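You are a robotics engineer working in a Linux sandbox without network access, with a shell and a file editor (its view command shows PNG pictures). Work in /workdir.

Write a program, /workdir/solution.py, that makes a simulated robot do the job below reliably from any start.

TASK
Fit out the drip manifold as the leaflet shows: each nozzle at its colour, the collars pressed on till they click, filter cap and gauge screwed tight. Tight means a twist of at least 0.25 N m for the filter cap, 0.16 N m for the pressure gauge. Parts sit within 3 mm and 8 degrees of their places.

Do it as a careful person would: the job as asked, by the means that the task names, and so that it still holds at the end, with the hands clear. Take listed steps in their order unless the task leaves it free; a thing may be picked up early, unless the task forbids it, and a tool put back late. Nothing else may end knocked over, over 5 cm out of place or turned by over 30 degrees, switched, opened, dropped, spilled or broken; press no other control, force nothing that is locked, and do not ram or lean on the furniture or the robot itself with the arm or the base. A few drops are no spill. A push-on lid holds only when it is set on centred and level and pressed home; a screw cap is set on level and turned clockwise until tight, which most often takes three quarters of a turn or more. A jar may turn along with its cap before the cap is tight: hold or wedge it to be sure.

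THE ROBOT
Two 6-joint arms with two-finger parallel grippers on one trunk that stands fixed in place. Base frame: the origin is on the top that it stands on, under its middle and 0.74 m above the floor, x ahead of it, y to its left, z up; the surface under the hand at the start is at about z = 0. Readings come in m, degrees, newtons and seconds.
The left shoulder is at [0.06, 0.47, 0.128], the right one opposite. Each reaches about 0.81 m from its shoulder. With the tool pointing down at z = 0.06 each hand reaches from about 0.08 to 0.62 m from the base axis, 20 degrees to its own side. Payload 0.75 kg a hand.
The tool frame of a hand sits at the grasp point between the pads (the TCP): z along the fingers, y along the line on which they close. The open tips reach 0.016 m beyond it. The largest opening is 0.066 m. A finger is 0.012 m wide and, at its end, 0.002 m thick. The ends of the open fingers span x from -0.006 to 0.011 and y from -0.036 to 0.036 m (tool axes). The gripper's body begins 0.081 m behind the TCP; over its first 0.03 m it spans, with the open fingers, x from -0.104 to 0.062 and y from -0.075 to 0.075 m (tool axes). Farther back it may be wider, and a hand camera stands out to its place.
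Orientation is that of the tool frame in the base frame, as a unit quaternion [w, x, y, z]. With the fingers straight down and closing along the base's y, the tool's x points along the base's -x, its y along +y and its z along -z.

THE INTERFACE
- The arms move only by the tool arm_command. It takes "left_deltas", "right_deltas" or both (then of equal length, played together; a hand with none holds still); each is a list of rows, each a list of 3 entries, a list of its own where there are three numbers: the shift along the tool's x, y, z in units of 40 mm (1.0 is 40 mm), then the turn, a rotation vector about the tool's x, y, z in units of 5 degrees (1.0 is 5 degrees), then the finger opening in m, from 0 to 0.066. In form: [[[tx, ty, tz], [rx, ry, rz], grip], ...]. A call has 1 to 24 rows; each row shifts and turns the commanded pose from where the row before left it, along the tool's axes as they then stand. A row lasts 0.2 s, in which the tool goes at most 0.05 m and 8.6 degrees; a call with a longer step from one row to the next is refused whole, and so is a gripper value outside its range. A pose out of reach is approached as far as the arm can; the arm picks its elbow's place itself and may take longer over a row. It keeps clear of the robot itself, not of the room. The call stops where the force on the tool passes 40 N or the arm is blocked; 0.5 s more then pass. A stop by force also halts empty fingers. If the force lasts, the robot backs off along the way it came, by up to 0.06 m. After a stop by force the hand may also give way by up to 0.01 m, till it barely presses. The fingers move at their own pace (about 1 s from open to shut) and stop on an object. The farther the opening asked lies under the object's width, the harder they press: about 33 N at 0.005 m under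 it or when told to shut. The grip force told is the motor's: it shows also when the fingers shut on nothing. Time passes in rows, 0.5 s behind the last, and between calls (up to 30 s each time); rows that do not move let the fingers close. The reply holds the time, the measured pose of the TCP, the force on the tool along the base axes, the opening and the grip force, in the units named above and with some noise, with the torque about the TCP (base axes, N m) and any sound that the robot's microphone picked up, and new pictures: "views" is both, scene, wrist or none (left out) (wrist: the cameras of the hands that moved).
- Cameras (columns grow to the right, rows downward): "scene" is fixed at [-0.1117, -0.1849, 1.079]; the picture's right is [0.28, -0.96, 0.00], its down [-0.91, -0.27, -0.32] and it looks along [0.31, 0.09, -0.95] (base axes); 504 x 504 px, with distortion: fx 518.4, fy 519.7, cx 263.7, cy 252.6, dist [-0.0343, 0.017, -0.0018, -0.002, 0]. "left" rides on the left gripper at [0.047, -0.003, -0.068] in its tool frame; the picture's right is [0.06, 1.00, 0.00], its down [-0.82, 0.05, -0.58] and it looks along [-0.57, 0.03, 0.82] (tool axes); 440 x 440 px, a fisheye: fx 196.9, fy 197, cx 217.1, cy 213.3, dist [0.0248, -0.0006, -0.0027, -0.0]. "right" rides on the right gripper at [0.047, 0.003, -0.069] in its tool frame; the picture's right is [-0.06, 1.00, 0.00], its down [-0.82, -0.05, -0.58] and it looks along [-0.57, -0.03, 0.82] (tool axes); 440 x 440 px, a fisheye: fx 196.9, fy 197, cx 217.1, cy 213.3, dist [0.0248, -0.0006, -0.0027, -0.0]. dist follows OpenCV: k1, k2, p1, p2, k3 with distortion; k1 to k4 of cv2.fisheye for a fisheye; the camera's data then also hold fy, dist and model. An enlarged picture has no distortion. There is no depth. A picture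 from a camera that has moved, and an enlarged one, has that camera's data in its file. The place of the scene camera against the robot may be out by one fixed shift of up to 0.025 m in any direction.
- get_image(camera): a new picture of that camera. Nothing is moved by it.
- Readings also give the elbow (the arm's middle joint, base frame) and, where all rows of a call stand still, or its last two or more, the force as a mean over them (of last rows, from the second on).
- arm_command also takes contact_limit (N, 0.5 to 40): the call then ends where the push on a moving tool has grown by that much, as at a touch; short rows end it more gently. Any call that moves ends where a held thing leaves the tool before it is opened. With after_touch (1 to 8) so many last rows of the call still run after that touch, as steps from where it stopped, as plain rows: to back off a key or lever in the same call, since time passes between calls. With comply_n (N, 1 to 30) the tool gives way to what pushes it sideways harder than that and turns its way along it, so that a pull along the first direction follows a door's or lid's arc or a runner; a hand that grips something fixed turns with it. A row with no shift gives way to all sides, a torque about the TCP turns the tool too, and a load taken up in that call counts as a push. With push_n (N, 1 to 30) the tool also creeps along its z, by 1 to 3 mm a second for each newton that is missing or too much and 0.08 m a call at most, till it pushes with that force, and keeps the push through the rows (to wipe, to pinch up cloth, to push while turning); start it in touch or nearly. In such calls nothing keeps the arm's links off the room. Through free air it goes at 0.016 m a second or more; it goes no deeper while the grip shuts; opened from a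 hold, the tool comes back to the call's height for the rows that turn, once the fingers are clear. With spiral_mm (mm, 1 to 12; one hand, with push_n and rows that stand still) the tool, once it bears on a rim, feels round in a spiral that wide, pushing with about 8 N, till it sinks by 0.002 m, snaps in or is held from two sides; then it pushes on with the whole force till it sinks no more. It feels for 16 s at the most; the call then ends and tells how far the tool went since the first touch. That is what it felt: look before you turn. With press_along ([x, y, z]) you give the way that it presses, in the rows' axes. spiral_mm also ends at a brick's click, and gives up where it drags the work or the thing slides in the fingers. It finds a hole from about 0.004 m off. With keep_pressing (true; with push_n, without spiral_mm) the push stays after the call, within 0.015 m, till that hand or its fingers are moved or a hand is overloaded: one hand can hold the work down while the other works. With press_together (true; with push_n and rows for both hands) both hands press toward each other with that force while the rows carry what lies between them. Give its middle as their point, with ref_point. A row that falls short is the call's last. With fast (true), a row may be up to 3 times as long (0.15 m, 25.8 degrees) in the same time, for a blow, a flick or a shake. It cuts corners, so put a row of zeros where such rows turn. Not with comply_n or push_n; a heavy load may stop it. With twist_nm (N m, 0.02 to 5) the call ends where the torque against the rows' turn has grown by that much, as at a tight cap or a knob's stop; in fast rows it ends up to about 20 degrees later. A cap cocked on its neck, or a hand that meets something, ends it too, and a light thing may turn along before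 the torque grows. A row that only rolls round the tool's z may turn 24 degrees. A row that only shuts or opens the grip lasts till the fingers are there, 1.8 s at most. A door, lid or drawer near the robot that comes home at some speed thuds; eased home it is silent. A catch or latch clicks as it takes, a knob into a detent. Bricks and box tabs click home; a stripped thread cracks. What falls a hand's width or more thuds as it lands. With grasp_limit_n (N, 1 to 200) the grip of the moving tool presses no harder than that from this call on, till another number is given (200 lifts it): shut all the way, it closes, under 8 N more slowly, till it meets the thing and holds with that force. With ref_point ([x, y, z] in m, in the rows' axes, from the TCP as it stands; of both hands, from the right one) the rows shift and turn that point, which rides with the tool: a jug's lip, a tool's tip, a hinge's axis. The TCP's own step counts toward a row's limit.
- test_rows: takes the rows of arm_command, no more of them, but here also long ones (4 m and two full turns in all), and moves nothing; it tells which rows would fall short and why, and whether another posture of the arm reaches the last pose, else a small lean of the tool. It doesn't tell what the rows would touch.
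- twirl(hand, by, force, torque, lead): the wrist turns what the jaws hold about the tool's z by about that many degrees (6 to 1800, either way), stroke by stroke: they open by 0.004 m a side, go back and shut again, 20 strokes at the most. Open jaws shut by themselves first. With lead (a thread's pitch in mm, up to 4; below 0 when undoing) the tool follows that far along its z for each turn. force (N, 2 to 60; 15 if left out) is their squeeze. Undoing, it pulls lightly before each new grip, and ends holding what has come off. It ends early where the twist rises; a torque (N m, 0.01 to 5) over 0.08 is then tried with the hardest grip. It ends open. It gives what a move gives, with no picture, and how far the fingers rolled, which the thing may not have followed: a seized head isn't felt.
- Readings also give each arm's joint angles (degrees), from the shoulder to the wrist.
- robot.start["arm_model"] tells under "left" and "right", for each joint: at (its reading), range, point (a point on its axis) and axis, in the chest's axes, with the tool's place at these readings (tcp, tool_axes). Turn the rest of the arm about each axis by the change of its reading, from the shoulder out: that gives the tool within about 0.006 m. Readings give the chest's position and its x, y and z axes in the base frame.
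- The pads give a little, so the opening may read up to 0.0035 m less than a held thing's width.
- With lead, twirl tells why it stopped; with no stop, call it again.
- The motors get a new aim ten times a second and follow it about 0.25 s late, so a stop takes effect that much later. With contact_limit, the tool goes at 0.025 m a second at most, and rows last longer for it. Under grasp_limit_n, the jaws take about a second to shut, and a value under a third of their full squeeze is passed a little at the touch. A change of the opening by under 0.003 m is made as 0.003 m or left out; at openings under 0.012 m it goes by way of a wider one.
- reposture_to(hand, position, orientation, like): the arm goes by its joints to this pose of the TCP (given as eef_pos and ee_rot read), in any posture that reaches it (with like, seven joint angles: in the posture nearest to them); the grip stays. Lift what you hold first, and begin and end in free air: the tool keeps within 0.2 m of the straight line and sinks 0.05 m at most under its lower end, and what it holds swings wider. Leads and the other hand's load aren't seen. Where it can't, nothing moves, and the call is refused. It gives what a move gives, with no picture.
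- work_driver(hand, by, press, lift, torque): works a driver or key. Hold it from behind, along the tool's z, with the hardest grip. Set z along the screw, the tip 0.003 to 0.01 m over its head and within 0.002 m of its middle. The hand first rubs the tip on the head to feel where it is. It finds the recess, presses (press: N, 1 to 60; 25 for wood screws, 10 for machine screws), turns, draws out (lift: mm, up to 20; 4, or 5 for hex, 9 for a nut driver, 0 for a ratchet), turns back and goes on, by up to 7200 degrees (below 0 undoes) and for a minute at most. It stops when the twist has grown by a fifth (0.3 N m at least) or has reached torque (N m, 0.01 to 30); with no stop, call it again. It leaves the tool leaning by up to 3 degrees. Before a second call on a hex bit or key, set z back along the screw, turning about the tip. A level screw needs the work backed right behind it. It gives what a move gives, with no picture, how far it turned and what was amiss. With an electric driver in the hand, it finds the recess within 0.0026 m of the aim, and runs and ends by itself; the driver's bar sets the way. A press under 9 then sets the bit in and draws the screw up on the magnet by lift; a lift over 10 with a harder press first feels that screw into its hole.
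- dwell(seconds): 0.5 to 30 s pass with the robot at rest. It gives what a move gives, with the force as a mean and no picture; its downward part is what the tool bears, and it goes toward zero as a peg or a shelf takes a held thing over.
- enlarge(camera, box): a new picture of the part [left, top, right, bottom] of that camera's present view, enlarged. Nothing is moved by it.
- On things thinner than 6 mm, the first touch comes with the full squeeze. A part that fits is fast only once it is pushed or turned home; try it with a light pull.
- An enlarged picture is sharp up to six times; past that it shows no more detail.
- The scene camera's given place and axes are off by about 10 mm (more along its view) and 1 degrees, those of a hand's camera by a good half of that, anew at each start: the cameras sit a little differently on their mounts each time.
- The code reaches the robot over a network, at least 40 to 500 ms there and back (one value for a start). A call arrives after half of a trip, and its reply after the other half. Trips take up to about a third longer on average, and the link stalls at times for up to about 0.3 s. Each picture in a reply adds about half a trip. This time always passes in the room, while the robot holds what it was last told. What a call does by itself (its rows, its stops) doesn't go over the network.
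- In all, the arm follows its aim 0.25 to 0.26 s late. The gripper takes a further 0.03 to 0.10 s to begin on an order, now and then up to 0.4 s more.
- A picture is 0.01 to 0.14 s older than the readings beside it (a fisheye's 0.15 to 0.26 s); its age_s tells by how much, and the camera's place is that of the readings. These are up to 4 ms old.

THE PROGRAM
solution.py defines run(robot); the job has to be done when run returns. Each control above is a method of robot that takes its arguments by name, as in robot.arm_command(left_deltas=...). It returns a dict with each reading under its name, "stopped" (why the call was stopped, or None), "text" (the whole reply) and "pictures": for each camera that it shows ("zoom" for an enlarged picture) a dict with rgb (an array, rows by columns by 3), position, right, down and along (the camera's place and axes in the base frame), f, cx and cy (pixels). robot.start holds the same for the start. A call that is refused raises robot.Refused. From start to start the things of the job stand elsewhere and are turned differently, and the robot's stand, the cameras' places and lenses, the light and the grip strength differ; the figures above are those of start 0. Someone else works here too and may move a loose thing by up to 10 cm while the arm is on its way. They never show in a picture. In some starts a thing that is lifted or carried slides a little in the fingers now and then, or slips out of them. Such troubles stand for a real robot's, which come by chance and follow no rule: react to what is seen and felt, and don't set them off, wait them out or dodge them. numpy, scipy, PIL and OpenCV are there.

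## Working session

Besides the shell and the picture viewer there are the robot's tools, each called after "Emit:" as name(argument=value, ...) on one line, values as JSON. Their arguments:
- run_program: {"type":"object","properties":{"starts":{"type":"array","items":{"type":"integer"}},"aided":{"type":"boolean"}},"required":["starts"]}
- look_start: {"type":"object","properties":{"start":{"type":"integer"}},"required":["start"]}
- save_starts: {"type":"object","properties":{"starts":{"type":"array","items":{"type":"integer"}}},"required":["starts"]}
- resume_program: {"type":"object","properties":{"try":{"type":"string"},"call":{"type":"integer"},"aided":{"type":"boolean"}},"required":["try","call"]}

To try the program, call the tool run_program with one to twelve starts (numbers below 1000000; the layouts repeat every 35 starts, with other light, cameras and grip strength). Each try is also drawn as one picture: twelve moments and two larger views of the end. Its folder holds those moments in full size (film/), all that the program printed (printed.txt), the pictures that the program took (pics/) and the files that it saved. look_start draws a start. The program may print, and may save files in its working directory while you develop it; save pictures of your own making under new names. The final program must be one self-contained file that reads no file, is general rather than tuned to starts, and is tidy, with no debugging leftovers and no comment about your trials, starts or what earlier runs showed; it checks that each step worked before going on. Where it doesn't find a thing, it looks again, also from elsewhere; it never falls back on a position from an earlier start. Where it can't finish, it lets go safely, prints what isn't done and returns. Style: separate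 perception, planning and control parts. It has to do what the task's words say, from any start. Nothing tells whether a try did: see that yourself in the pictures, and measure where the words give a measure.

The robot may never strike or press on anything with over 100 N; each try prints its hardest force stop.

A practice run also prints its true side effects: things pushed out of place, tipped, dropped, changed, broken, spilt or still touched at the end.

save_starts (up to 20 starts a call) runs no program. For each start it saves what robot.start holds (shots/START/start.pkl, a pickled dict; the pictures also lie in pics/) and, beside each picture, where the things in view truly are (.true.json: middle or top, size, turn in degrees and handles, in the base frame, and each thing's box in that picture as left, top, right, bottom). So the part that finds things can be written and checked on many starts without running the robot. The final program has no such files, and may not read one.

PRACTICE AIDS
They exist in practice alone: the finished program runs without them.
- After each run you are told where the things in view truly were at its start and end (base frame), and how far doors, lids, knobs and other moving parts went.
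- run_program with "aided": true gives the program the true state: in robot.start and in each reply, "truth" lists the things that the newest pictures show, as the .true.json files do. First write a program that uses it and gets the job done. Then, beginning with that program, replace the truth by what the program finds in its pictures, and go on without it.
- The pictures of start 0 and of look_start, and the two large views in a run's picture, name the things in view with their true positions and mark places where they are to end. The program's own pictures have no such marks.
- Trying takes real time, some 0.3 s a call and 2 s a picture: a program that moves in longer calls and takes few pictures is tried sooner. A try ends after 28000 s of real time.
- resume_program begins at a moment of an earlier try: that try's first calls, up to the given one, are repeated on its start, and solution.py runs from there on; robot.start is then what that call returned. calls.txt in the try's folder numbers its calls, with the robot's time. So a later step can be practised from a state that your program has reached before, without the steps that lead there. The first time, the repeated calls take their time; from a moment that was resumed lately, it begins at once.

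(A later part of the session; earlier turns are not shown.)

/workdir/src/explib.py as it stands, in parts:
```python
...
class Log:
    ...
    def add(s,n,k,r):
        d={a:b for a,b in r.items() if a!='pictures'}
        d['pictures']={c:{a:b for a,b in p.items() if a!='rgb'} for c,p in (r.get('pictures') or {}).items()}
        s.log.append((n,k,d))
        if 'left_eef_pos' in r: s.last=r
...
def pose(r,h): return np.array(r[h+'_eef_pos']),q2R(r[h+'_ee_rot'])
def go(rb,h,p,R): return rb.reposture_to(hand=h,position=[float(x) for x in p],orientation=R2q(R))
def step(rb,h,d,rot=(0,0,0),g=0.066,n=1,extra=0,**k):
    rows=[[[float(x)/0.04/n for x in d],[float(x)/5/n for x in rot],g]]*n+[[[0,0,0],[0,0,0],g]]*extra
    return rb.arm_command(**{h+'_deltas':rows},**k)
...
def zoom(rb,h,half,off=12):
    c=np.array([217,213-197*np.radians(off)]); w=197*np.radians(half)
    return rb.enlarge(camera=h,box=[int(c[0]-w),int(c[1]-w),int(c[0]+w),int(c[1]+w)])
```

```bash
cd /workdir; cat > src/a_geom.py <<'EOF'
import numpy as np
import cv2
from scipy.spatial.transform import Rotation

MM = 1e-3
DEG = np.pi / 180
UP = np.array([0.0, 0.0, 1.0])


# ----------------------------------------------------------------------------
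# Geometry
# ----------------------------------------------------------------------------

def unit(v):
    v = np.asarray(v, float)
    return v / (np.linalg.norm(v, axis=-1, keepdims=True) + 1e-12)


def turn(vector):
    """Rotation matrix of a rotation vector."""
    return cv2.Rodrigues(np.asarray(vector, float))[0]


def turn_vector(matrix):
    return Rotation.from_matrix(matrix).as_rotvec()


def turn_between(a, b):
    """The shortest rotation that takes direction a to direction b."""
    axis = np.cross(unit(a), unit(b))
    if np.linalg.norm(axis) < 1e-9:
        axis = np.cross(a, [0.3, 0.5, 0.8])
    return turn(unit(axis) * angle_between(a, b))


def angle_between(a, b):
    return float(np.arccos(np.clip(unit(a) @ unit(b), -1, 1)))


class Pose:
    """A rigid frame: origin p and axes R (as columns)."""

    def __init__(self, p=(0, 0, 0), R=np.eye(3)):
        self.p = np.array(p, float)
        self.R = np.array(R, float)

    def __matmul__(self, other):
        return Pose(self.p + self.R @ other.p, self.R @ other.R)

    def __call__(self, points):
        return np.asarray(points, float) @ self.R.T + self.p

    @property
    def inv(self):
        return Pose(-self.R.T @ self.p, self.R.T)

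    @property
    def axis(self):
        return self.R[:, 2]

    def shifted(self, by):
        return Pose(self.p + by, self.R)

    def nudged(self, step):
        """Shifted by step[:3] and turned about its origin by step[3:], both in the outer axes."""
        return Pose(self.p + step[:3], turn(step[3:]) @ self.R)

    def step_to(self, other):
        return np.r_[other.p - self.p, turn_vector(other.R @ self.R.T)]


def pose_along(p, axis):
    return Pose(p, turn_between(UP, axis))

EOF
cat > src/b_vision.py <<'EOF'

# ----------------------------------------------------------------------------
# Perception: cameras, shapes and the fitting of shapes to pictures
# ----------------------------------------------------------------------------

class View:
    """One picture with its lens; pose is the camera's frame as the robot reads it."""

    def __init__(self, picture):
        u, _, vt = np.linalg.svd(np.array([picture["right"], picture["down"], picture["along"]], float).T)
        self.pose = Pose(picture["position"], u @ vt)
        self.rgb = np.asarray(picture["rgb"])
        self.focal = np.array([picture["f"], picture.get("fy", picture["f"])], float)
        self.centre = np.array([picture["cx"], picture["cy"]], float)
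        self.model = picture.get("model")
        self.k = np.array(picture.get("dist", [0] * 5), float)
        self.smooth = cv2.GaussianBlur(self.rgb.astype(np.float32), (0, 0), 0.7)
        self.hidden = np.zeros(self.rgb.shape[:2], bool)
        self._grain = {}

    def pixels(self, points):
        """Pixels of points that are given in the camera's frame."""
        x, y, z = np.moveaxis(np.asarray(points, float), -1, 0)
        k = self.k
        if self.model == "fisheye":
            r = np.hypot(x, y) + 1e-12
            t = np.arctan2(r, z)
            scale = t * self._bend(t * t) / r
            a, b = x * scale, y * scale
        else:
            z = np.maximum(z, 1e-3)
            a, b = x / z, y / z
            if self.model:
                r2 = np.minimum(a * a + b * b, 2.0)
                scale = 1 + r2 * (k[0] + r2 * (k[1] + r2 * k[4]))
                a, b = (a * scale + 2 * k[2] * a * b + k[3] * (r2 + 2 * a * a),
                        b * scale + k[2] * (r2 + 2 * b * b) + 2 * k[3] * a * b)
        return np.stack([a, b], -1) * self.focal + self.centre

    def _bend(self, t2):
        k = self.k
        return 1 + t2 * (k[0] + t2 * (k[1] + t2 * (k[2] + t2 * k[3])))

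    def rays(self, pixels):
        """Unit directions, in the camera's frame, of pixels."""
        flat = (np.asarray(pixels, float) - self.centre) / self.focal
        if self.model == "fisheye":
            r = np.linalg.norm(flat, axis=-1, keepdims=True) + 1e-12
            t = r
            for _ in range(6):
                t = r / self._bend(t * t)
            return np.concatenate([flat * np.sin(t) / r, np.cos(t)], -1)
        ray = np.concatenate([flat, np.ones_like(flat[..., :1])], -1)
        for _ in range(5 if self.model else 0):
            ray[..., :2] += flat - (self.pixels(ray) - self.centre) / self.focal
        return unit(ray)

    def shows(self, pixels, border=3):
        """Which pixels lie in the picture and are not behind the fingers."""
        height, width = self.hidden.shape
        u, v = pixels[..., 0], pixels[..., 1]
        inside = (u >= border) & (v >= border) & (u < width - border) & (v < height - border)
        if self.model == "fisheye":
            inside &= np.linalg.norm(pixels - self.centre, axis=-1) < 0.5 * width
        return inside & ~self.hidden[np.clip(v, 0, height - 1).astype(int), np.clip(u, 0, width - 1).astype(int)]

    def colours(self, pixels):
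        flat = np.asarray(pixels, np.float32).reshape(-1, pixels.shape[-2], 2)
        found = cv2.remap(self.smooth, flat[..., 0], flat[..., 1], cv2.INTER_LINEAR, borderMode=cv2.BORDER_REPLICATE)
        return found.reshape(pixels.shape[:-1] + (3,))

    def grain(self, blur):
        """Cosine and sine of twice the edges' direction, fading out where there is no edge."""
        if blur not in self._grain:
            level = cv2.GaussianBlur(self.smooth.mean(-1), (0, 0), 3) + 25
            gx = cv2.Sobel(self.smooth, cv2.CV_32F, 1, 0) / 8
            gy = cv2.Sobel(self.smooth, cv2.CV_32F, 0, 1) / 8
            xx, xy, yy = (gx * gx).sum(-1), (gx * gy).sum(-1), (gy * gy).sum(-1)
            norm = xx + yy + (0.045 * level) ** 2
            field = np.dstack([(xx - yy) / norm, 2 * xy / norm]) * ~self.hidden[..., None]
            self._grain[blur] = cv2.GaussianBlur(field.astype(np.float32), (0, 0), blur)
        return self._grain[blur]


class Lathe:
    """A solid of revolution. Its profile, (radius, height) in mm, runs upward on the outside."""

    def __init__(self, profile, rims=None, walls=None, pose=Pose(), around=48):
        self.profile = np.array(profile, float) * MM
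        self.pose = pose
        count = len(self.profile)
        rises = np.diff(self.profile[:, 1]) > 0
        self.rims = [i for i in range(count) if self.profile[i, 0] > 0] if rims is None else rims
        self.walls = [i for i in range(count - 1) if rises[i]] if walls is None else walls
        self.shares = [(np.arange(n) + 0.5) / n for n in
                       (int(np.clip(np.ptp(self.profile[i:i + 2, 1]) / (1.5 * MM), 1, 16)) for i in self.walls)]
        angles = (np.arange(around) + 0.5) * 2 * np.pi / around
        self.circle = np.c_[np.cos(angles), np.sin(angles), 0 * angles]

    def edges(self, eye):
        """Points and tangents of the rims and of the outline seen from eye, and which of them exist."""
        eye = self.pose.inv(eye)
        points = [self.circle * self.profile[i, 0] + UP * self.profile[i, 1] for i in self.rims]
        tangents = [np.cross(UP, self.circle)] * len(self.rims)
        exists = [np.ones(len(self.circle), bool)] * len(self.rims)
        for i, share in zip(self.walls, self.shares):
            (r0, z0), (r1, z1) = self.profile[i:i + 2]
            cosine = (r0 - (r1 - r0) / (z1 - z0) * (z0 - eye[2])) / (np.hypot(eye[0], eye[1]) + 1e-9)
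            for side in (-1, 1):
                angle = np.arctan2(eye[1], eye[0]) + side * np.arccos(np.clip(cosine, -1, 1))
                out = np.array([np.cos(angle), np.sin(angle), 0])
                along = out * (r1 - r0) + UP * (z1 - z0)
                points.append(out * r0 + UP * z0 + share[:, None] * along)
                tangents.append(np.tile(unit(along), (len(share), 1)))
                exists.append(np.full(len(share), abs(cosine) < 1))
        if not points:
            return np.zeros((0, 3)), np.zeros((0, 3)), np.zeros(0, bool)
        return self.pose(np.vstack(points)), np.vstack(tangents) @ self.pose.R.T, np.concatenate(exists)

    def hides(self, eye, points, slack=0.4 * MM):
        """Which points lie behind this solid."""
        start = self.pose.inv(points)
        way = self.pose.inv(eye) - start
        length = np.linalg.norm(way, axis=1, keepdims=True)
        way = way / length
        (r0, z0), (r1, z1) = self.profile[:-1].T, self.profile[1:].T
        r0, r1 = r0 - 0.02 * MM, r1 - 0.02 * MM
        flat = np.abs(z1 - z0) < 1e-9
        pz, wz = start[:, 2:], way[:, 2:] + 1e-12
        a = (way[:, :2] ** 2).sum(1, keepdims=True)
        b = (way[:, :2] * start[:, :2]).sum(1, keepdims=True)
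        c = (start[:, :2] ** 2).sum(1, keepdims=True)
        t = (z0 - pz) / wz
        radius = np.sqrt(np.abs(a * t * t + 2 * b * t + c))
        hit = flat & (t > slack) & (t < length) & (radius >= np.minimum(r0, r1)) & (radius <= np.maximum(r0, r1))
        slope = (r1 - r0) / np.where(flat, 1, z1 - z0)
        base, rate = r0 + slope * (pz - z0), slope * wz
        qa, qb, qc = a - rate ** 2 + 1e-12, b - base * rate, c - base ** 2
        square = qb * qb - qa * qc
        for side in (-1, 1):
            t = (-qb + side * np.sqrt(np.abs(square))) / qa
            z = pz + t * wz
            hit |= (~flat & (square > 0) & (t > slack) & (t < length)
                    & (z >= np.minimum(z0, z1)) & (z <= np.maximum(z0, z1)))
        return hit.any(1)


class Lines:
    """Straight edges, each a pair of points in mm."""

    def __init__(self, pairs, spacing=3.0):
        points, tangents = [], []
        for a, b in np.array(pairs, float):
            count = max(2, int(round(np.linalg.norm(b - a) / spacing)))
            points.append((a + (np.arange(count)[:, None] + 0.5) / count * (b - a)) * MM)
            tangents.append(np.tile(unit(b - a), (count, 1)))
        self.points, self.tangents = np.vstack(points), np.vstack(tangents)

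    def edges(self, eye):
        return self.points, self.tangents, np.ones(len(self.points), bool)

    def hides(self, eye, points):
        return np.zeros(len(points), bool)


class Shape:
    """A rigid thing made of Lathe and Lines pieces."""

    def __init__(self, *pieces):
        self.pieces = pieces

    def edges(self, eye):
        return [np.concatenate(part) for part in zip(*(piece.edges(eye) for piece in self.pieces))]

    def hides(self, eye, points):
        return np.any([piece.hides(eye, points) for piece in self.pieces], 0)


class Outline:
    """The edges of a shape that a view shows; pose is the shape's frame in the camera's."""

    def __init__(self, view, shape, pose, blockers=()):
        eye = pose.inv.p
        points, tangents, keep = shape.edges(eye)
        ahead = pose(points)
        keep = keep & view.shows(view.pixels(ahead)) & (ahead[:, 2] > 0.01)
        keep[keep] = ~shape.hides(eye, points[keep])
        for other, place in blockers:
            keep[keep] = ~other.hides(place.inv.p, place.inv(ahead[keep]))
        self.keep, self.points = keep, points[keep]
        self.pixels = view.pixels(ahead[keep])
        along = unit(view.pixels(pose(self.points + 1e-4 * tangents[keep])) - self.pixels)
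        self.normals = along[:, ::-1] * [1, -1]


def edge_offsets(view, outline, reach):
    """For each outline point: how far along its normal the picture's edge lies, and how clear that edge is."""
    steps = np.arange(-np.ceil(reach) - 2, np.ceil(reach) + 2.1, 0.5)
    line = outline.pixels[:, None] + steps[None, :, None] * outline.normals[:, None]
    side = outline.normals[:, None, ::-1] * [1.2, -1.2]
    left, middle, right = view.colours(line + side), view.colours(line), view.colours(line - side)
    colour = (left + middle + right) / 3
    level = colour.mean(-1)[:, 1:-1] + 25
    across = np.linalg.norm(colour[:, 2:] - colour[:, :-2], axis=-1)
    lengthwise = np.linalg.norm(left - right, axis=-1)[:, 1:-1] / 2.4
    before, here, after = across[:, :-2], across[:, 1:-1], across[:, 2:]
    strength = (np.maximum(across - 1.5 * lengthwise, 0) / level)[:, 1:-1]
    at = steps[2:-2]
    merit = (np.sqrt(np.minimum(strength, 0.25)) * np.exp(-0.5 * (at / (0.6 * reach)) ** 2)
             * ((here > before) & (here >= after)) * view.shows(line[:, 2:-2], 1))
    best = (np.arange(len(merit)), merit.argmax(1))
    fine = 0.25 * (after[best] - before[best]) / (2 * here[best] - before[best] - after[best] + 1e-6)
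    clear = np.clip((strength[best] - 0.008) / 0.035, 0, 1) * (merit[best] > 0)
    return at[best[1]] + np.clip(fine, -0.5, 0.5), clear


def best_shift(view, outline, reach, blur=1.5, sigma=None):
    """The shift of an outline, in pixels, that lays it best on the picture's edges, and its score."""
    reach = int(np.ceil(reach))
    field = cv2.copyMakeBorder(view.grain(blur), reach, reach, reach, reach, cv2.BORDER_CONSTANT)
    spots = np.round(outline.pixels).astype(int)
    low, high = spots.min(0), spots.max(0)
    stamp = np.zeros((high[1] - low[1] + 1, high[0] - low[0] + 1, 2), np.float32)
    nx, ny = outline.normals.T
    np.add.at(stamp, (spots[:, 1] - low[1], spots[:, 0] - low[0]), np.c_[nx * nx - ny * ny, 2 * nx * ny])
    window = field[low[1]:high[1] + 2 * reach + 1, low[0]:high[0] + 2 * reach + 1]
    score = cv2.matchTemplate(window, stamp, cv2.TM_CCORR) / len(spots)
    grid = np.arange(-reach, reach + 1.0)
    favour = np.exp(-0.5 * (grid[:, None] ** 2 + grid ** 2) / (sigma or 2 * reach) ** 2)
    row, column = np.unravel_index((score * favour).argmax(), score.shape)
    return np.array([grid[column], grid[row]]), float(score[row, column])


class Fit:
    """A fitted pose, its covariance (shift, turn), and the share of the outline that found an edge."""

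    def __init__(self, pose, covariance, support, count):
        self.pose, self.covariance, self.support, self.count = pose, covariance, support, count


def fit_shape(sights, shape, start, prior, information, reaches=(8, 5, 3, 2, 1.5), blockers=()):
    """Fits a shape's pose to edges. Sights are (view, camera pose) pairs in the frame of start, prior and blockers."""
    pose, normal, support, count = start, information, 0.0, 0
    for reach in reaches:
        found = []
        for view, camera in sights:
            back = camera.inv
            outline = Outline(view, shape, back @ pose, [(other, back @ place) for other, place in blockers])
            if len(outline.points) > 5:
                offset, clear = edge_offsets(view, outline, reach)
                found.append((view, back, outline, outline.pixels + offset[:, None] * outline.normals, clear))
        if not found:
            return Fit(pose, np.linalg.inv(information), 0.0, 0)
        for _ in range(3):
            slopes, misses = [], []
            for view, back, outline, target, _ in found:
                points = pose(outline.points)
                pixels = view.pixels(back(points))
                push = np.stack([((view.pixels(back(points + 1e-5 * e)) - pixels) * outline.normals).sum(1) / 1e-5
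                                 for e in np.eye(3)], 1)
                slopes.append(np.c_[push, np.cross(points - pose.p, push)])
                misses.append(((target - pixels) * outline.normals).sum(1))
            slope, miss = np.vstack(slopes), np.concatenate(misses)
            clear = np.concatenate([item[-1] for item in found])
            scale = max(0.3 * reach, 0.45)
            weight = clear / (1 + (miss / scale) ** 2) ** 2 / (scale ** 2 * max(4.0, len(miss) / 40))
            normal = slope.T @ (weight[:, None] * slope) + information
            pose = pose.nudged(np.linalg.solve(normal, slope.T @ (weight * miss) + information @ pose.step_to(prior)))
        support, count = float(np.mean((np.abs(miss) < 0.9) * np.minimum(2 * clear, 1))), len(miss)
    return Fit(pose, np.linalg.inv(normal), support, count)


def spread(shift, tilt):
    """Information matrix of a pose from its standard deviations, one or three for each part."""
    return np.diag(1 / np.r_[np.broadcast_to(shift, 3), np.broadcast_to(tilt, 3)] ** 2)

EOF
cat > tools/core.py <<'EOF'
import json,pickle,glob,sys,os
for _f in ('a_geom','b_vision'): exec(open(f'/workdir/src/{_f}.py').read())
np.set_printoptions(precision=3,suppress=True,linewidth=200)
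def load(f):
    f=f[:-4] if f.endswith('.png') else f
    p=json.load(open(f+'.json')); p['rgb']=cv2.imread(f+'.png')[...,::-1].copy(); return p
def save(f,im): cv2.imwrite(f,np.ascontiguousarray(im[...,::-1]) if im.ndim==3 else im)
def grid(ims,cols):
    h=max(i.shape[0] for i in ims); w=max(i.shape[1] for i in ims); rows=(len(ims)+cols-1)//cols
    m=np.zeros((h*rows,w*cols,3),np.uint8)
    for k,i in enumerate(ims): m[k//cols*h:k//cols*h+i.shape[0],k%cols*w:k%cols*w+i.shape[1]]=i
    return m
def overlay(view,items,scale=1,text='',gain=1.0,mask=True):
    im=np.clip(view.rgb*gain,0,255).astype(np.uint8)
    if mask: im[view.hidden]=(im[view.hidden]*0.6+[60,0,60]).astype(np.uint8)
    im=cv2.resize(im,None,fx=scale,fy=scale,interpolation=cv2.INTER_CUBIC)
    for shape,pose in items:
        o=Outline(view,shape,pose)
        if len(o.points)<2: continue
        off,cl=edge_offsets(view,o,1.5)
        for p,a,c in zip(o.pixels,off,cl):
            q=tuple(int(v) for v in np.round((p+0.5)*scale-0.5))
            cv2.circle(im,q,1 if scale>1.4 else 0,(0,255,0) if abs(a)<0.9 and c>0.25 else (255,0,255),-1)
    cv2.putText(im,text,(4,14),0,0.45,(255,255,0),1); return im
EOF
cat > tools/manif.py <<'EOF'
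from core import *
M0=dict(pz=14,px0=-53,px1=53,py0=-164,py1=305,lx0=-53,lx1=-29,ly=140,rx0=-51,rx1=-31,ry=19,ly0=0,pr=16,pzc=32,
 o_r0=11,o_z0=50,o_r1=15.5,o_z1=59,o_r2=12,o_z2=68,o_r3=6.2,o_r4=5,o_z3=66.5,
 s_y=175,s_r0=11.5,s_z0=60,s_r1=5,s_z1=70,s_r2=4,s_z2=71,
 h_y=253,h_r0=21,h_z0=62,h_r1=27,h_z1=82,h_r2=21,h_z2=98,h_r3=17,h_r4=16,h_z3=95)
def build(m):
    g=type('g',(),m)
    z=g.pz
    L=[((g.px0,g.py0,z),(g.px0,g.py1,z)),((g.px1,g.py0,z),(g.px1,g.py1,z)),((g.px0,g.py0,z),(g.px1,g.py0,z)),((g.px0,g.py1,z),(g.px1,g.py1,z))]
    pieces=[]
    L2=[((g.lx1,-g.ly+g.ly0,z),(g.lx1,g.ly+g.ly0,z))]+[((g.lx0,s*g.ly+g.ly0,z),(g.lx1,s*g.ly+g.ly0,z)) for s in(-1,1)]
    for k in range(6):
        y=115-46*k+g.ly0
        L2+=[((x,y-16,z),(x,y+16,z)) for x in(g.rx0,g.rx1)]+[((g.rx0+3,y+s*g.ry,z),(g.rx1-3,y+s*g.ry,z)) for s in(-1,1)]
        pieces.append(Lathe([(g.o_r0,40),(g.o_r0,g.o_z0),(g.o_r1,g.o_z0),(g.o_r1,g.o_z1),(g.o_r2,g.o_z1),(g.o_r2,g.o_z2),(g.o_r3,g.o_z2),(g.o_r4,g.o_z3),(g.o_r4,50),(0,50)],rims=[2,3,5,6,7],walls=[2,4],pose=Pose([0,(115-46*k)*MM,0]),around=32))
    pieces.append(Lathe([(g.s_r0,40),(g.s_r0,g.s_z0),(g.s_r1,g.s_z0),(g.s_r1,g.s_z1),(g.s_r2,g.s_z2),(0,g.s_z2)],rims=[1,4],walls=[0,2],pose=Pose([0,g.s_y*MM,0]),around=32))
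    pieces.append(Lathe([(g.h_r0,z),(g.h_r0,g.h_z0),(g.h_r1,g.h_z0),(g.h_r1,g.h_z1),(g.h_r2,g.h_z1),(g.h_r2,g.h_z2),(g.h_r3,g.h_z2),(g.h_r4,g.h_z3),(g.h_r4,40),(0,40)],rims=[0,2,3,5,6],walls=[0,2,4],pose=Pose([0,g.h_y*MM,0]),around=64))
    pieces.append(Lathe([(0,-142),(g.pr,-142),(g.pr,235),(0,235)],rims=[],walls=[1],pose=Pose([0,0,g.pzc*MM],turn([-np.pi/2,0,0]))))
    return Shape(Lines(L,12),Lines(L2,3.5),*pieces)
EOF
cd tools; cat > t1.py <<'EOF'
from manif import *
S=build(M0); W=Pose([0.314,-0.086,0])
ims=[]
for f in ['005_start0/pics/037_zoom','005_start0/pics/043_zoom','005_start0/pics/049_zoom','005_start0/pics/055_zoom','005_start0/pics/088_zoom','004_start0/pics/006_zoom']:
    v=View(load('../runs/'+f)); P=v.pose.inv@W
    sh,sc=best_shift(v,Outline(v,S,P),50,2.5)
    c=v.centre*0+220; P=Pose(R=turn_between(v.rays(c),v.rays(c+sh)))@P
    F=fit_shape([(v,Pose())],S,P,P,spread(.01,.05),(12,8,6,4,3,2))
    ims.append(overlay(v,[(S,F.pose)],1.5,f'{sh} {sc:.2f} {F.support:.2f}',1.3))
save('../v/a.png',grid(ims,3))
EOF
time python3 t1.py
```

```text
real	0m2.341s
user	0m1.850s
sys	0m0.172s
```

View /workdir/v/a.png

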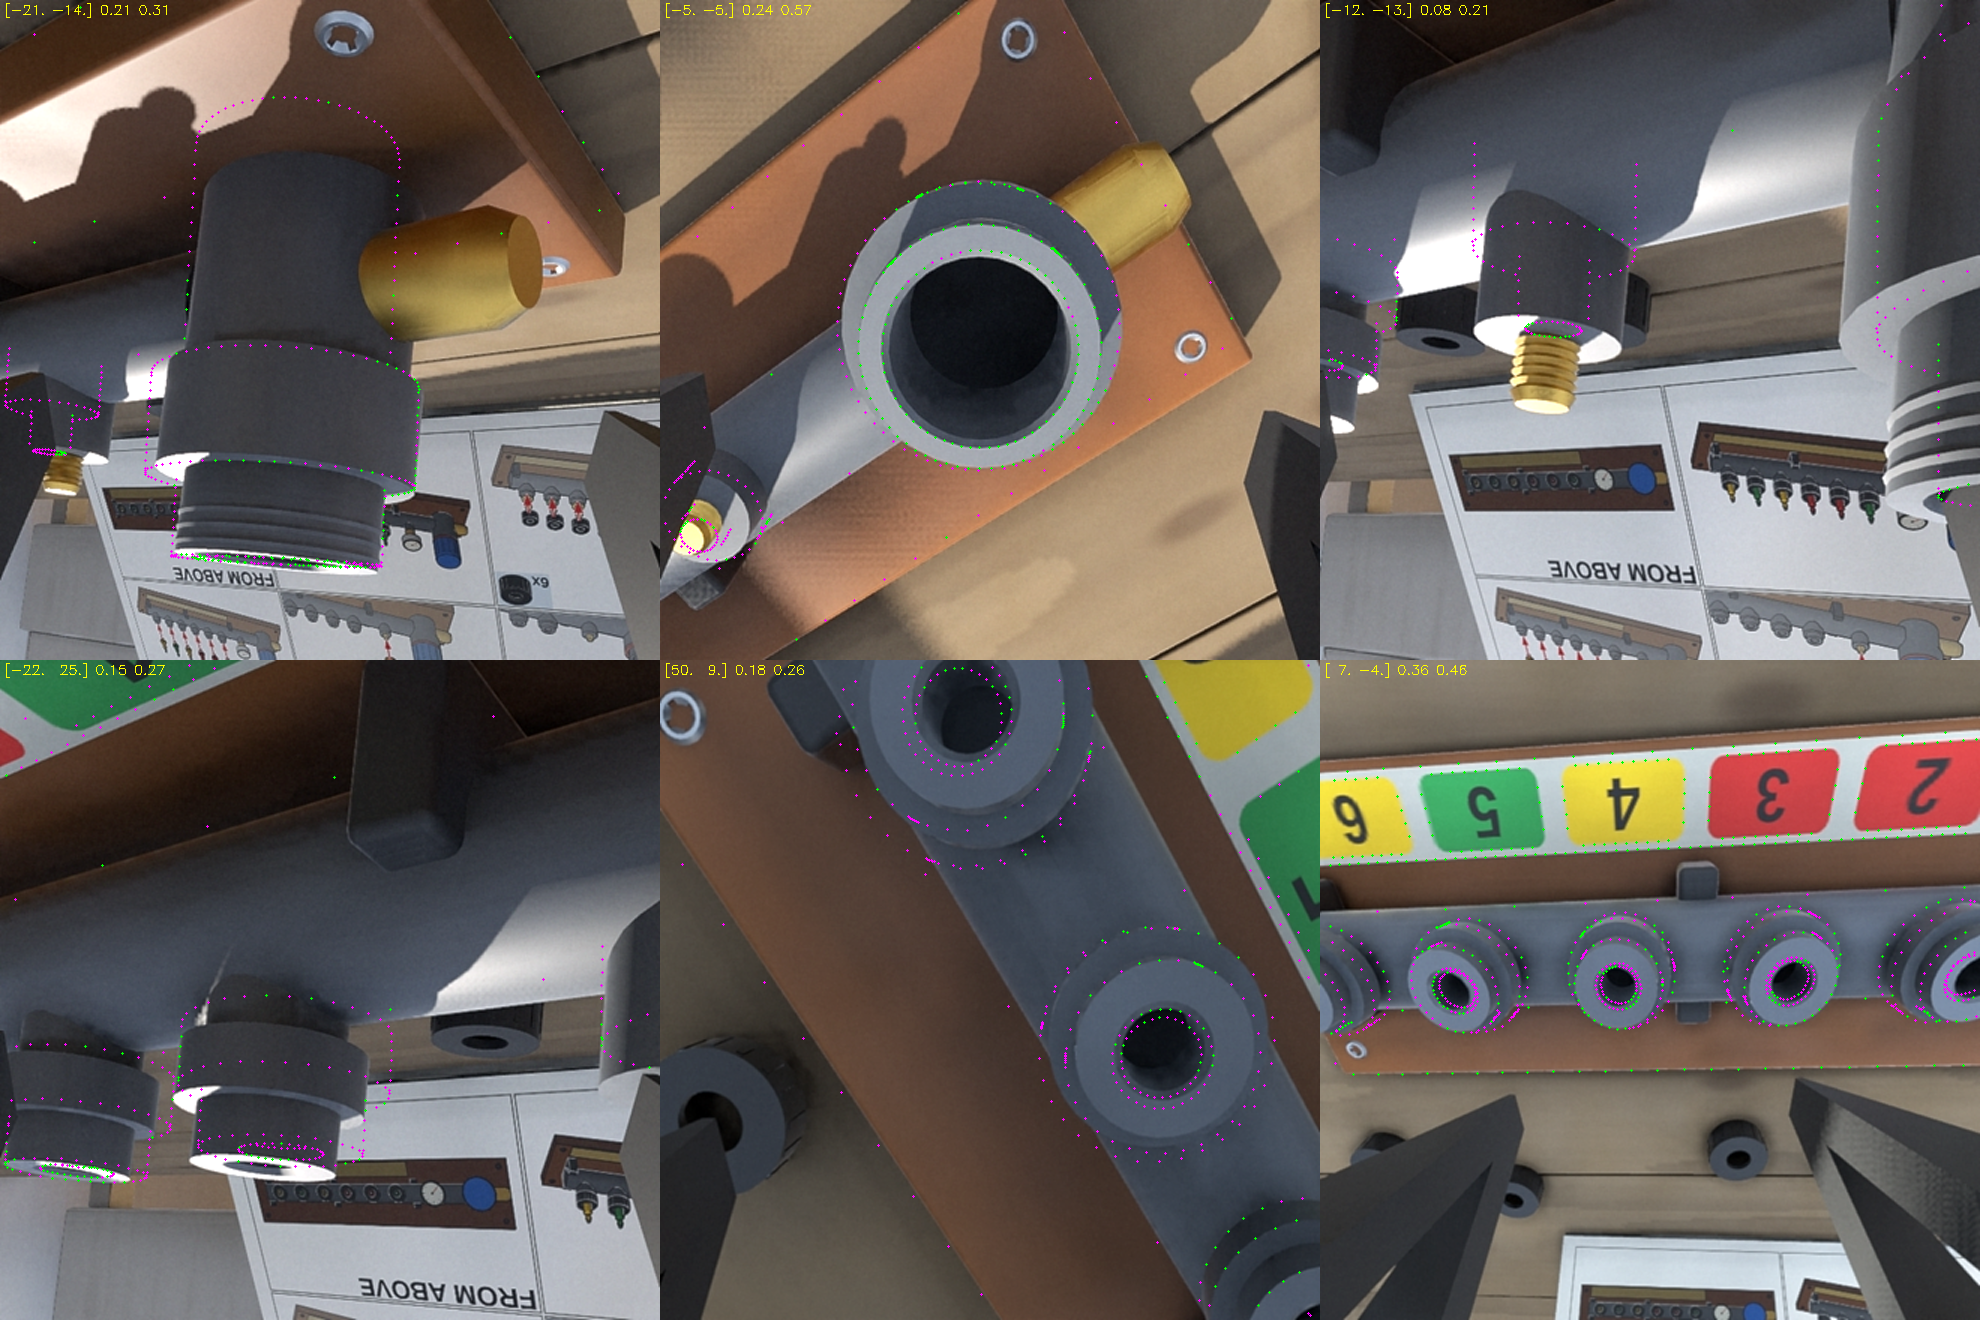

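```bash
cd /workdir/tools; cat > t2.py <<'EOF'
from core import *
fs=sorted(glob.glob('../runs/006_start2/pics/*zoom.png'))
L=pickle.load(open('../runs/006_start2/log.pkl','rb'))
print([(n,d.get('left_finger_gap')) for n,k,d in L[:18] if n=='dwell'])
ims=[]
for f in fs[:4]:
    v=View(load(f)); im=(255*(v.rgb/255.)**0.6).astype(np.uint8); im=cv2.resize(im,None,fx=2,fy=2,interpolation=cv2.INTER_CUBIC)
    for u in range(0,440,40): cv2.putText(im,str(u),(2*u,10),0,0.35,(255,0,0)); cv2.line(im,(2*u,10),(2*u,18),(255,0,0)); cv2.putText(im,str(u),(10,2*u+3),0,0.35,(255,0,0)); cv2.line(im,(0,2*u),(8,2*u),(255,0,0))
    ims.append(im); print(f,v.focal,v.centre)
save('../v/a.png',grid(ims,2))
EOF
python3 t2.py
```

```text
[('dwell', 0.066), ('dwell', 0.04), ('dwell', 0.0199), ('dwell', 0.0), ('dwell', 0.0655)]
../runs/006_start2/pics/005_zoom.png [349. 349.] [220.  177.1]
../runs/006_start2/pics/009_zoom.png [349. 349.] [220.  177.1]
../runs/006_start2/pics/012_zoom.png [349. 349.] [220.  177.1]
../runs/006_start2/pics/016_zoom.png [349. 349.] [220.  177.1]
```

View /workdir/v/a.png

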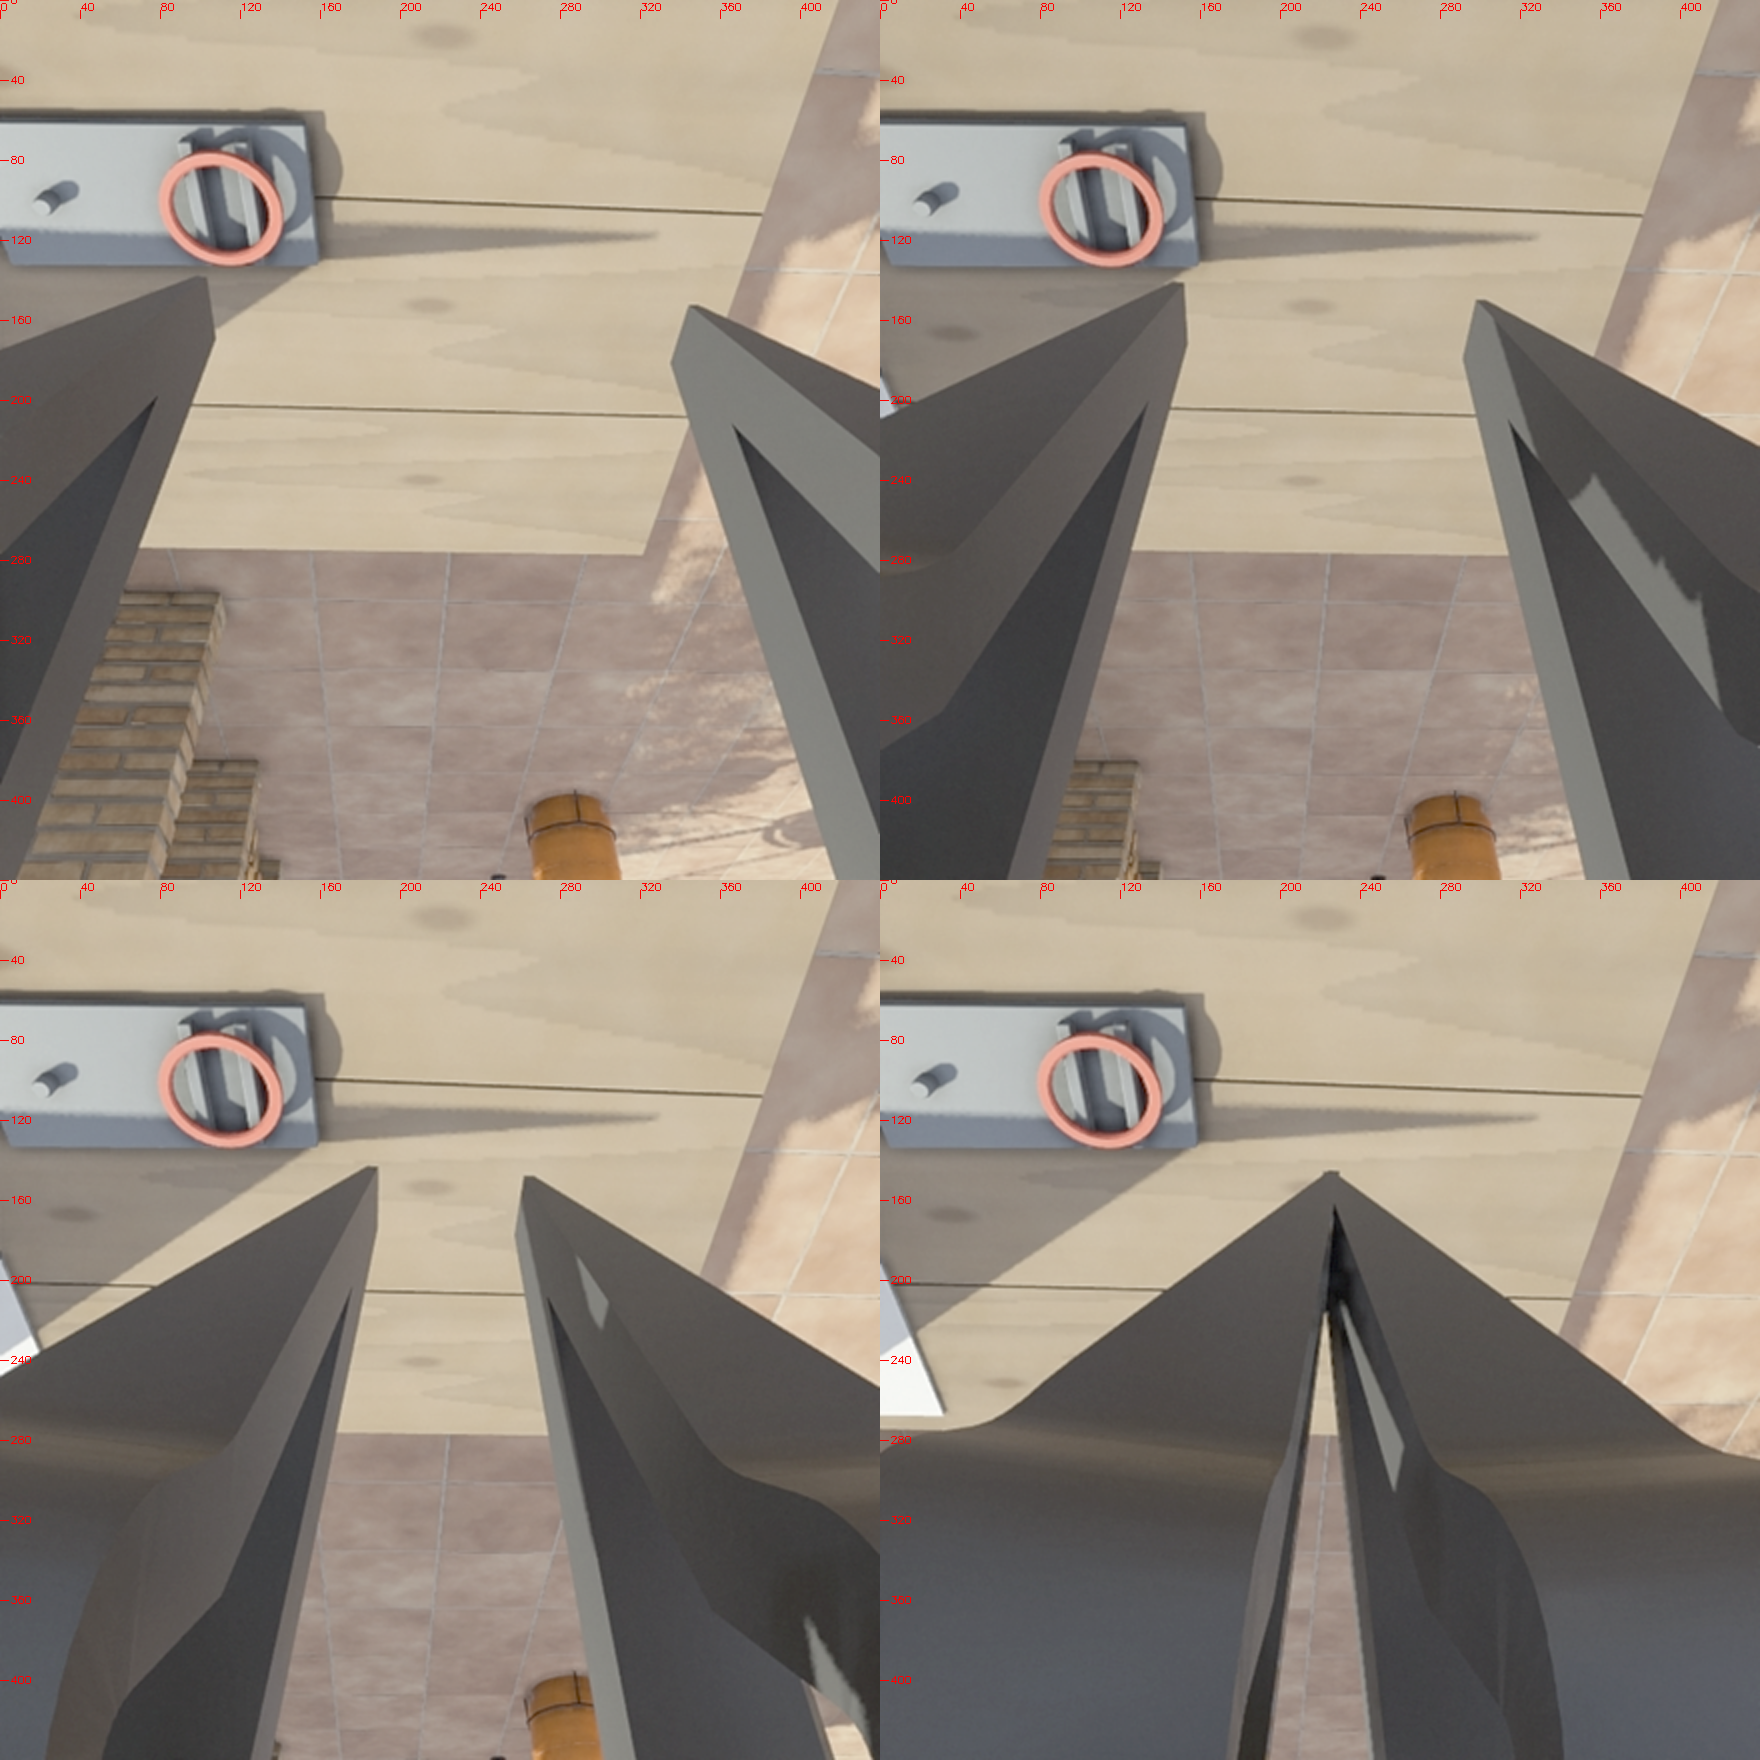

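```bash
cd /workdir/tools; cat >> core.py <<'EOF'
def mount0(h):
    s=1 if h=='left' else -1
    u,_,vt=np.linalg.svd(np.array([[0.06*s,0.9982,0],[-0.8168,0.0492*s,-0.5748],[-0.5738,0.0345*s,0.8183]]).T)
    return Pose([0.0472,-0.0028*s,-0.0685],u@vt)
def bundle(build,m,free,obs,iters=4,reaches=(4,3,2,1.5),prior_sig=3.0,verbose=True):
    """obs: list of dict(views=[(view,arg)],pose,prior,info); shape=build(m,arg); joint fit of poses and shape parameters"""
    m=dict(m); m0=dict(m)
    for reach in reaches:
        n=len(free); H=np.eye(n)/prior_sig**2; g=np.array([m0[k]-m[k] for k in free])/prior_sig**2; store=[]; cache={}
        def shapes(arg):
            if arg not in cache: cache[arg]=[build(m,arg)]+[build({**m,k:m[k]+1e-3},arg) for k in free]
            return cache[arg]
        for o in obs:
            Js=[];rs=[];ws=[]
            for v,arg in o['views']:
                SS=shapes(arg); P=o['pose']; ol=Outline(v,SS[0],P)
                if len(ol.points)<6: continue
                off,cl=edge_offsets(v,ol,reach); pts=P(ol.points)
                push=np.stack([((v.pixels(pts+1e-5*e)-ol.pixels)*ol.normals).sum(1)/1e-5 for e in np.eye(3)],1)
                cols=[]
                for S in SS[1:]:
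                    e=S.edges(P.inv.p)[0]
                    cols.append((push*(P(e[ol.keep])-pts)).sum(1)/1e-3 if len(e)==len(ol.keep) else np.zeros(len(pts)))
                sc=max(0.3*reach,0.45); w=cl/(1+(off/sc)**2)**2/sc**2/4
                Js.append(np.c_[push,np.cross(pts-P.p,push),np.array(cols).T]); rs.append(off); ws.append(w)
            if not Js: store.append(None); continue
            J=np.vstack(Js); r=np.concatenate(rs); w=np.concatenate(ws)
            A=J.T@(w[:,None]*J); b=J.T@(w*r); A[:6,:6]+=o['info']; b[:6]+=o['info']@o['pose'].step_to(o['prior'])
            Ai=np.linalg.inv(A[:6,:6]); H+=A[6:,6:]-A[6:,:6]@Ai@A[:6,6:]; g+=b[6:]-A[6:,:6]@Ai@b[:6]; store.append((Ai,A[:6,6:],b[:6]))
            o['sup']=np.mean((np.abs(r)<0.9)&(w>0.05))
        d=np.linalg.solve(H,g)
        for k,x in zip(free,d): m[k]+=x
        for o,s in zip(obs,store):
            if s: o['pose']=o['pose'].nudged(s[0]@(s[2]-s[1]@d))
    sd=np.sqrt(np.diag(np.linalg.inv(H)))
    if verbose: print(' '.join(f'{k}={m[k]:.2f}({s:.2f})' for k,s in zip(free,sd)))
    return m
EOF
cat > t3.py <<'EOF'
from core import *
v=View(load('../runs/006_start2/pics/005_zoom')); M=mount0('left')
def tri(obs):  # (pixel, y offset of finger)
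    A=np.zeros((3,3));b=np.zeros(3)
    for uv,dy in obs:
        d=M.R@v.rays(np.array(uv)); Q=np.eye(3)-np.outer(d,d); A+=Q; b+=Q@(M.p-[0,dy*MM,0])
    return np.linalg.solve(A,b)/MM
print('A',tri([((103,138.5),-33),((188.5,143.3),-10)]),tri([((344.5,152.5),33),((262,148),10)]))
print('B',tri([((107.5,169),-33),((188.5,173),-10)]),tri([((335.5,181),33),((257.5,178.5),10)]))
print('apex',tri([((78.5,198),-33),((175,207),-10)]),tri([((366.5,212),33),((274,209),10)]))
print('knee in',tri([((30,355),-20),((110,358),-10)]),tri([((363,366+0),10),((268,366),0)]))
def plane(l,dy):
    a,b=[M.R@v.rays(np.array(p,float)) for p in l]; n=unit(np.cross(a,b)); return n,n@(M.p-[0,dy*MM,0])/MM
def line(obs,zs):
    pl=[plane(*o) for o in obs]; out=[]
    for z in zs: out.append(np.r_[np.linalg.lstsq(np.array([n[:2] for n,d in pl]),np.array([d-n[2]*z for n,d in pl]),rcond=None)[0],z])
    return np.array(out)
print('far inner',line([(((107.5,169),(7,440)),-33),(((188.5,173),(125,440)),-10)],[14,-30]),line([(((335.5,181),(418,440)),33),(((257.5,178.5),(318,440)),10)],[14,-30]))
print('near outer',line([(((98,138),(0,175)),-33),(((222,146),(70,260)),0)],[14,-20]),line([(((349.5,153),(440,197)),33),(((230,146.5),(400,273)),0)],[14,-20]))
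print('near inner',line([(((344.5,152.5),(440,228)),33),(((262,148),(355,285)),10)],[14,-20]))
EOF
python3 t3.py
```

```text
A [-0.167  1.478 14.363] [-0.626  1.636 14.563]
B [-9.774  1.581 14.021] [-10.616   1.619  14.522]
apex [-6.909 -0.306 -3.797] [-7.237  3.71  -3.034]
knee in [  2.208  -4.079 -45.427] [ 11.026   4.33  -50.143]
far inner [[ -9.787   1.577  14.   ]
 [-31.402  -5.055 -30.   ]] [[-10.356   1.509  14.   ]
 [-38.731  12.512 -30.   ]]
near outer [[  0.856   1.787  14.   ]
 [  7.873 -12.483 -20.   ]] [[ -0.491   3.002  14.   ]
 [  5.201  19.313 -20.   ]]
near inner [[ -0.596   1.778  14.   ]
 [  5.909   5.623 -20.   ]]
```

```bash
cd /workdir/tools; cat >> core.py <<'EOF'
def rough_mask(v,h,gap=0.066,grow=7):
    M=mount0(h).inv; m=np.zeros(v.hidden.shape,np.uint8)
    for s in(-1,1):
        pts=np.array([(x,s*(gap*500+y),z) for x,y,z in [(3,0,16),(-8,0,16),(3,2,16),(-25,5,-30),(-25,5,-60),(10,20,-22),(25,45,-35),(25,60,-60),(10,5,-60)]])*MM
        d=np.vstack([a+(b-a)*np.linspace(0,1,8)[:,None] for a in pts for b in pts]); d=M(d); d=d[d[:,2]>0.005]
        cv2.fillConvexPoly(m,cv2.convexHull(np.clip(v.pixels(d),-3000,3000).astype(np.int32)),1)
    k=int(grow*v.focal[0]/197)*2+1
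    v.hidden=cv2.dilate(m,np.ones((k,k),np.uint8))>0
    if v.model=='fisheye': v.hidden[330:]=True
def runpics(run):
    """pairs log entries with picture files"""
    L=pickle.load(open(f'/workdir/runs/{run}/log.pkl','rb')); fs=sorted(f for f in glob.glob(f'/workdir/runs/{run}/pics/*.png') if '/000_' not in f); out=[]; last=L[0][2]; i=0
    for n,k,d in L[1:]:
        if 'left_eef_pos' in d: last=d
        for c in d['pictures']: out.append((fs[i],k.get('camera'),last)); i+=1
    return out
EOF
cat > t4.py <<'EOF'
from manif import *
m=dict(M0); m.update(o_r1=14.2,o_r2=11,o_r3=5.8,o_r4=4.6,o_z0=53,o_z1=62,o_z2=70,o_z3=68.5,s_z0=68,s_z1=78,s_z2=79,s_r0=11,h_z0=58,h_z1=78,h_z2=94,h_z3=91,h_r1=26,h_r0=20)
S=build(m); flat=Shape(*S.pieces[:2],S.pieces[-1])
obs=[]
for run in ('006_start0','006_start2','006_start5'):
    P=runpics(run)
    for a,b in zip(P,P[1:]):
        if a[1]=='scene' or not a[0].endswith(a[1]+'.png'): continue
        v=View(load(a[0])); z=View(load(b[0])); rough_mask(v,a[1]); rough_mask(z,a[1])
        P0=v.pose.inv@Pose([0.314,-0.086,0]); best=None
        for rz in (-4,0,4):
            P1=Pose(R=turn([0,0,rz*DEG]))@P0; ol=Outline(v,S,P1)
            if len(ol.points)<50: continue
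            sh,sc=best_shift(v,ol,30,1.5); c=np.median(ol.pixels,0); P1=Pose(R=turn_between(v.rays(c),v.rays(c+sh)))@P1
            F=fit_shape([(v,Pose())],S,P1,P1,spread(.02,.1),(6,4,3,2))
            if best is None or F.support>best.support: best=F
        if best is None: continue
        F=fit_shape([(v,Pose()),(z,Pose())],S,best.pose,best.pose,spread(.02,.1),(4,3,2))
        obs.append(dict(run=run,hand=a[1],files=(a[0],b[0]),read=a[2],pose=F.pose,sup=F.support,n=F.count,cam=v.pose))
print([(round(o['sup'],2)) for o in obs])
pickle.dump((m,[{**o,'pose':(o['pose'].p,o['pose'].R),'cam':(o['cam'].p,o['cam'].R)} for o in obs]),open('obs.pkl','wb'))
ims=[]
for o in obs[3:48:6]:
    v=View(load(o['files'][1])); rough_mask(v,o['hand']); ims.append(overlay(v,[(S,o['pose'])],1.1,f"{o['sup']:.2f}",1.3))
save('../v/a.png',grid(ims,4))
EOF
time python3 t4.py
```

```text
[0.56, 0.54, 0.69, 0.7, 0.6, 0.62, 0.6, 0.74, 0.6, 0.67, 0.62, 0.65, 0.6, 0.54, 0.61, 0.6, 0.66, 0.72, 0.59, 0.62, 0.81, 0.64, 0.58, 0.65, 0.76, 0.78, 0.36, 0.7, 0.74, 0.66, 0.63, 0.6, 0.64, 0.55, 0.66, 0.55, 0.64, 0.52, 0.53, 0.67, 0.65, 0.58, 0.56, 0.59, 0.75, 0.65, 0.65, 0.59, 0.54, 0.57, 0.47, 0.68, 0.58, 0.63, 0.62, 0.58, 0.56, 0.7, 0.57, 0.54, 0.55, 0.6, 0.72, 0.51, 0.61, 0.67, 0.56, 0.55, 0.56, 0.59, 0.42, 0.6, 0.43, 0.62, 0.38, 0.46, 0.32, 0.4, 0.56, 0.62, 0.5, 0.44, 0.58, 0.41, 0.51, 0.49, 0.54, 0.44, 0.51, 0.57, 0.63, 0.46, 0.49, 0.66, 0.84, 0.39, 0.64, 0.65, 0.5, 0.78, 0.57, 0.76, 0.4, 0.72, 0.61, 0.39, 0.67, 0.35, 0.67, 0.33, 0.6]
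real	1m0.975s
user	0m55.169s
sys	0m0.581s
```

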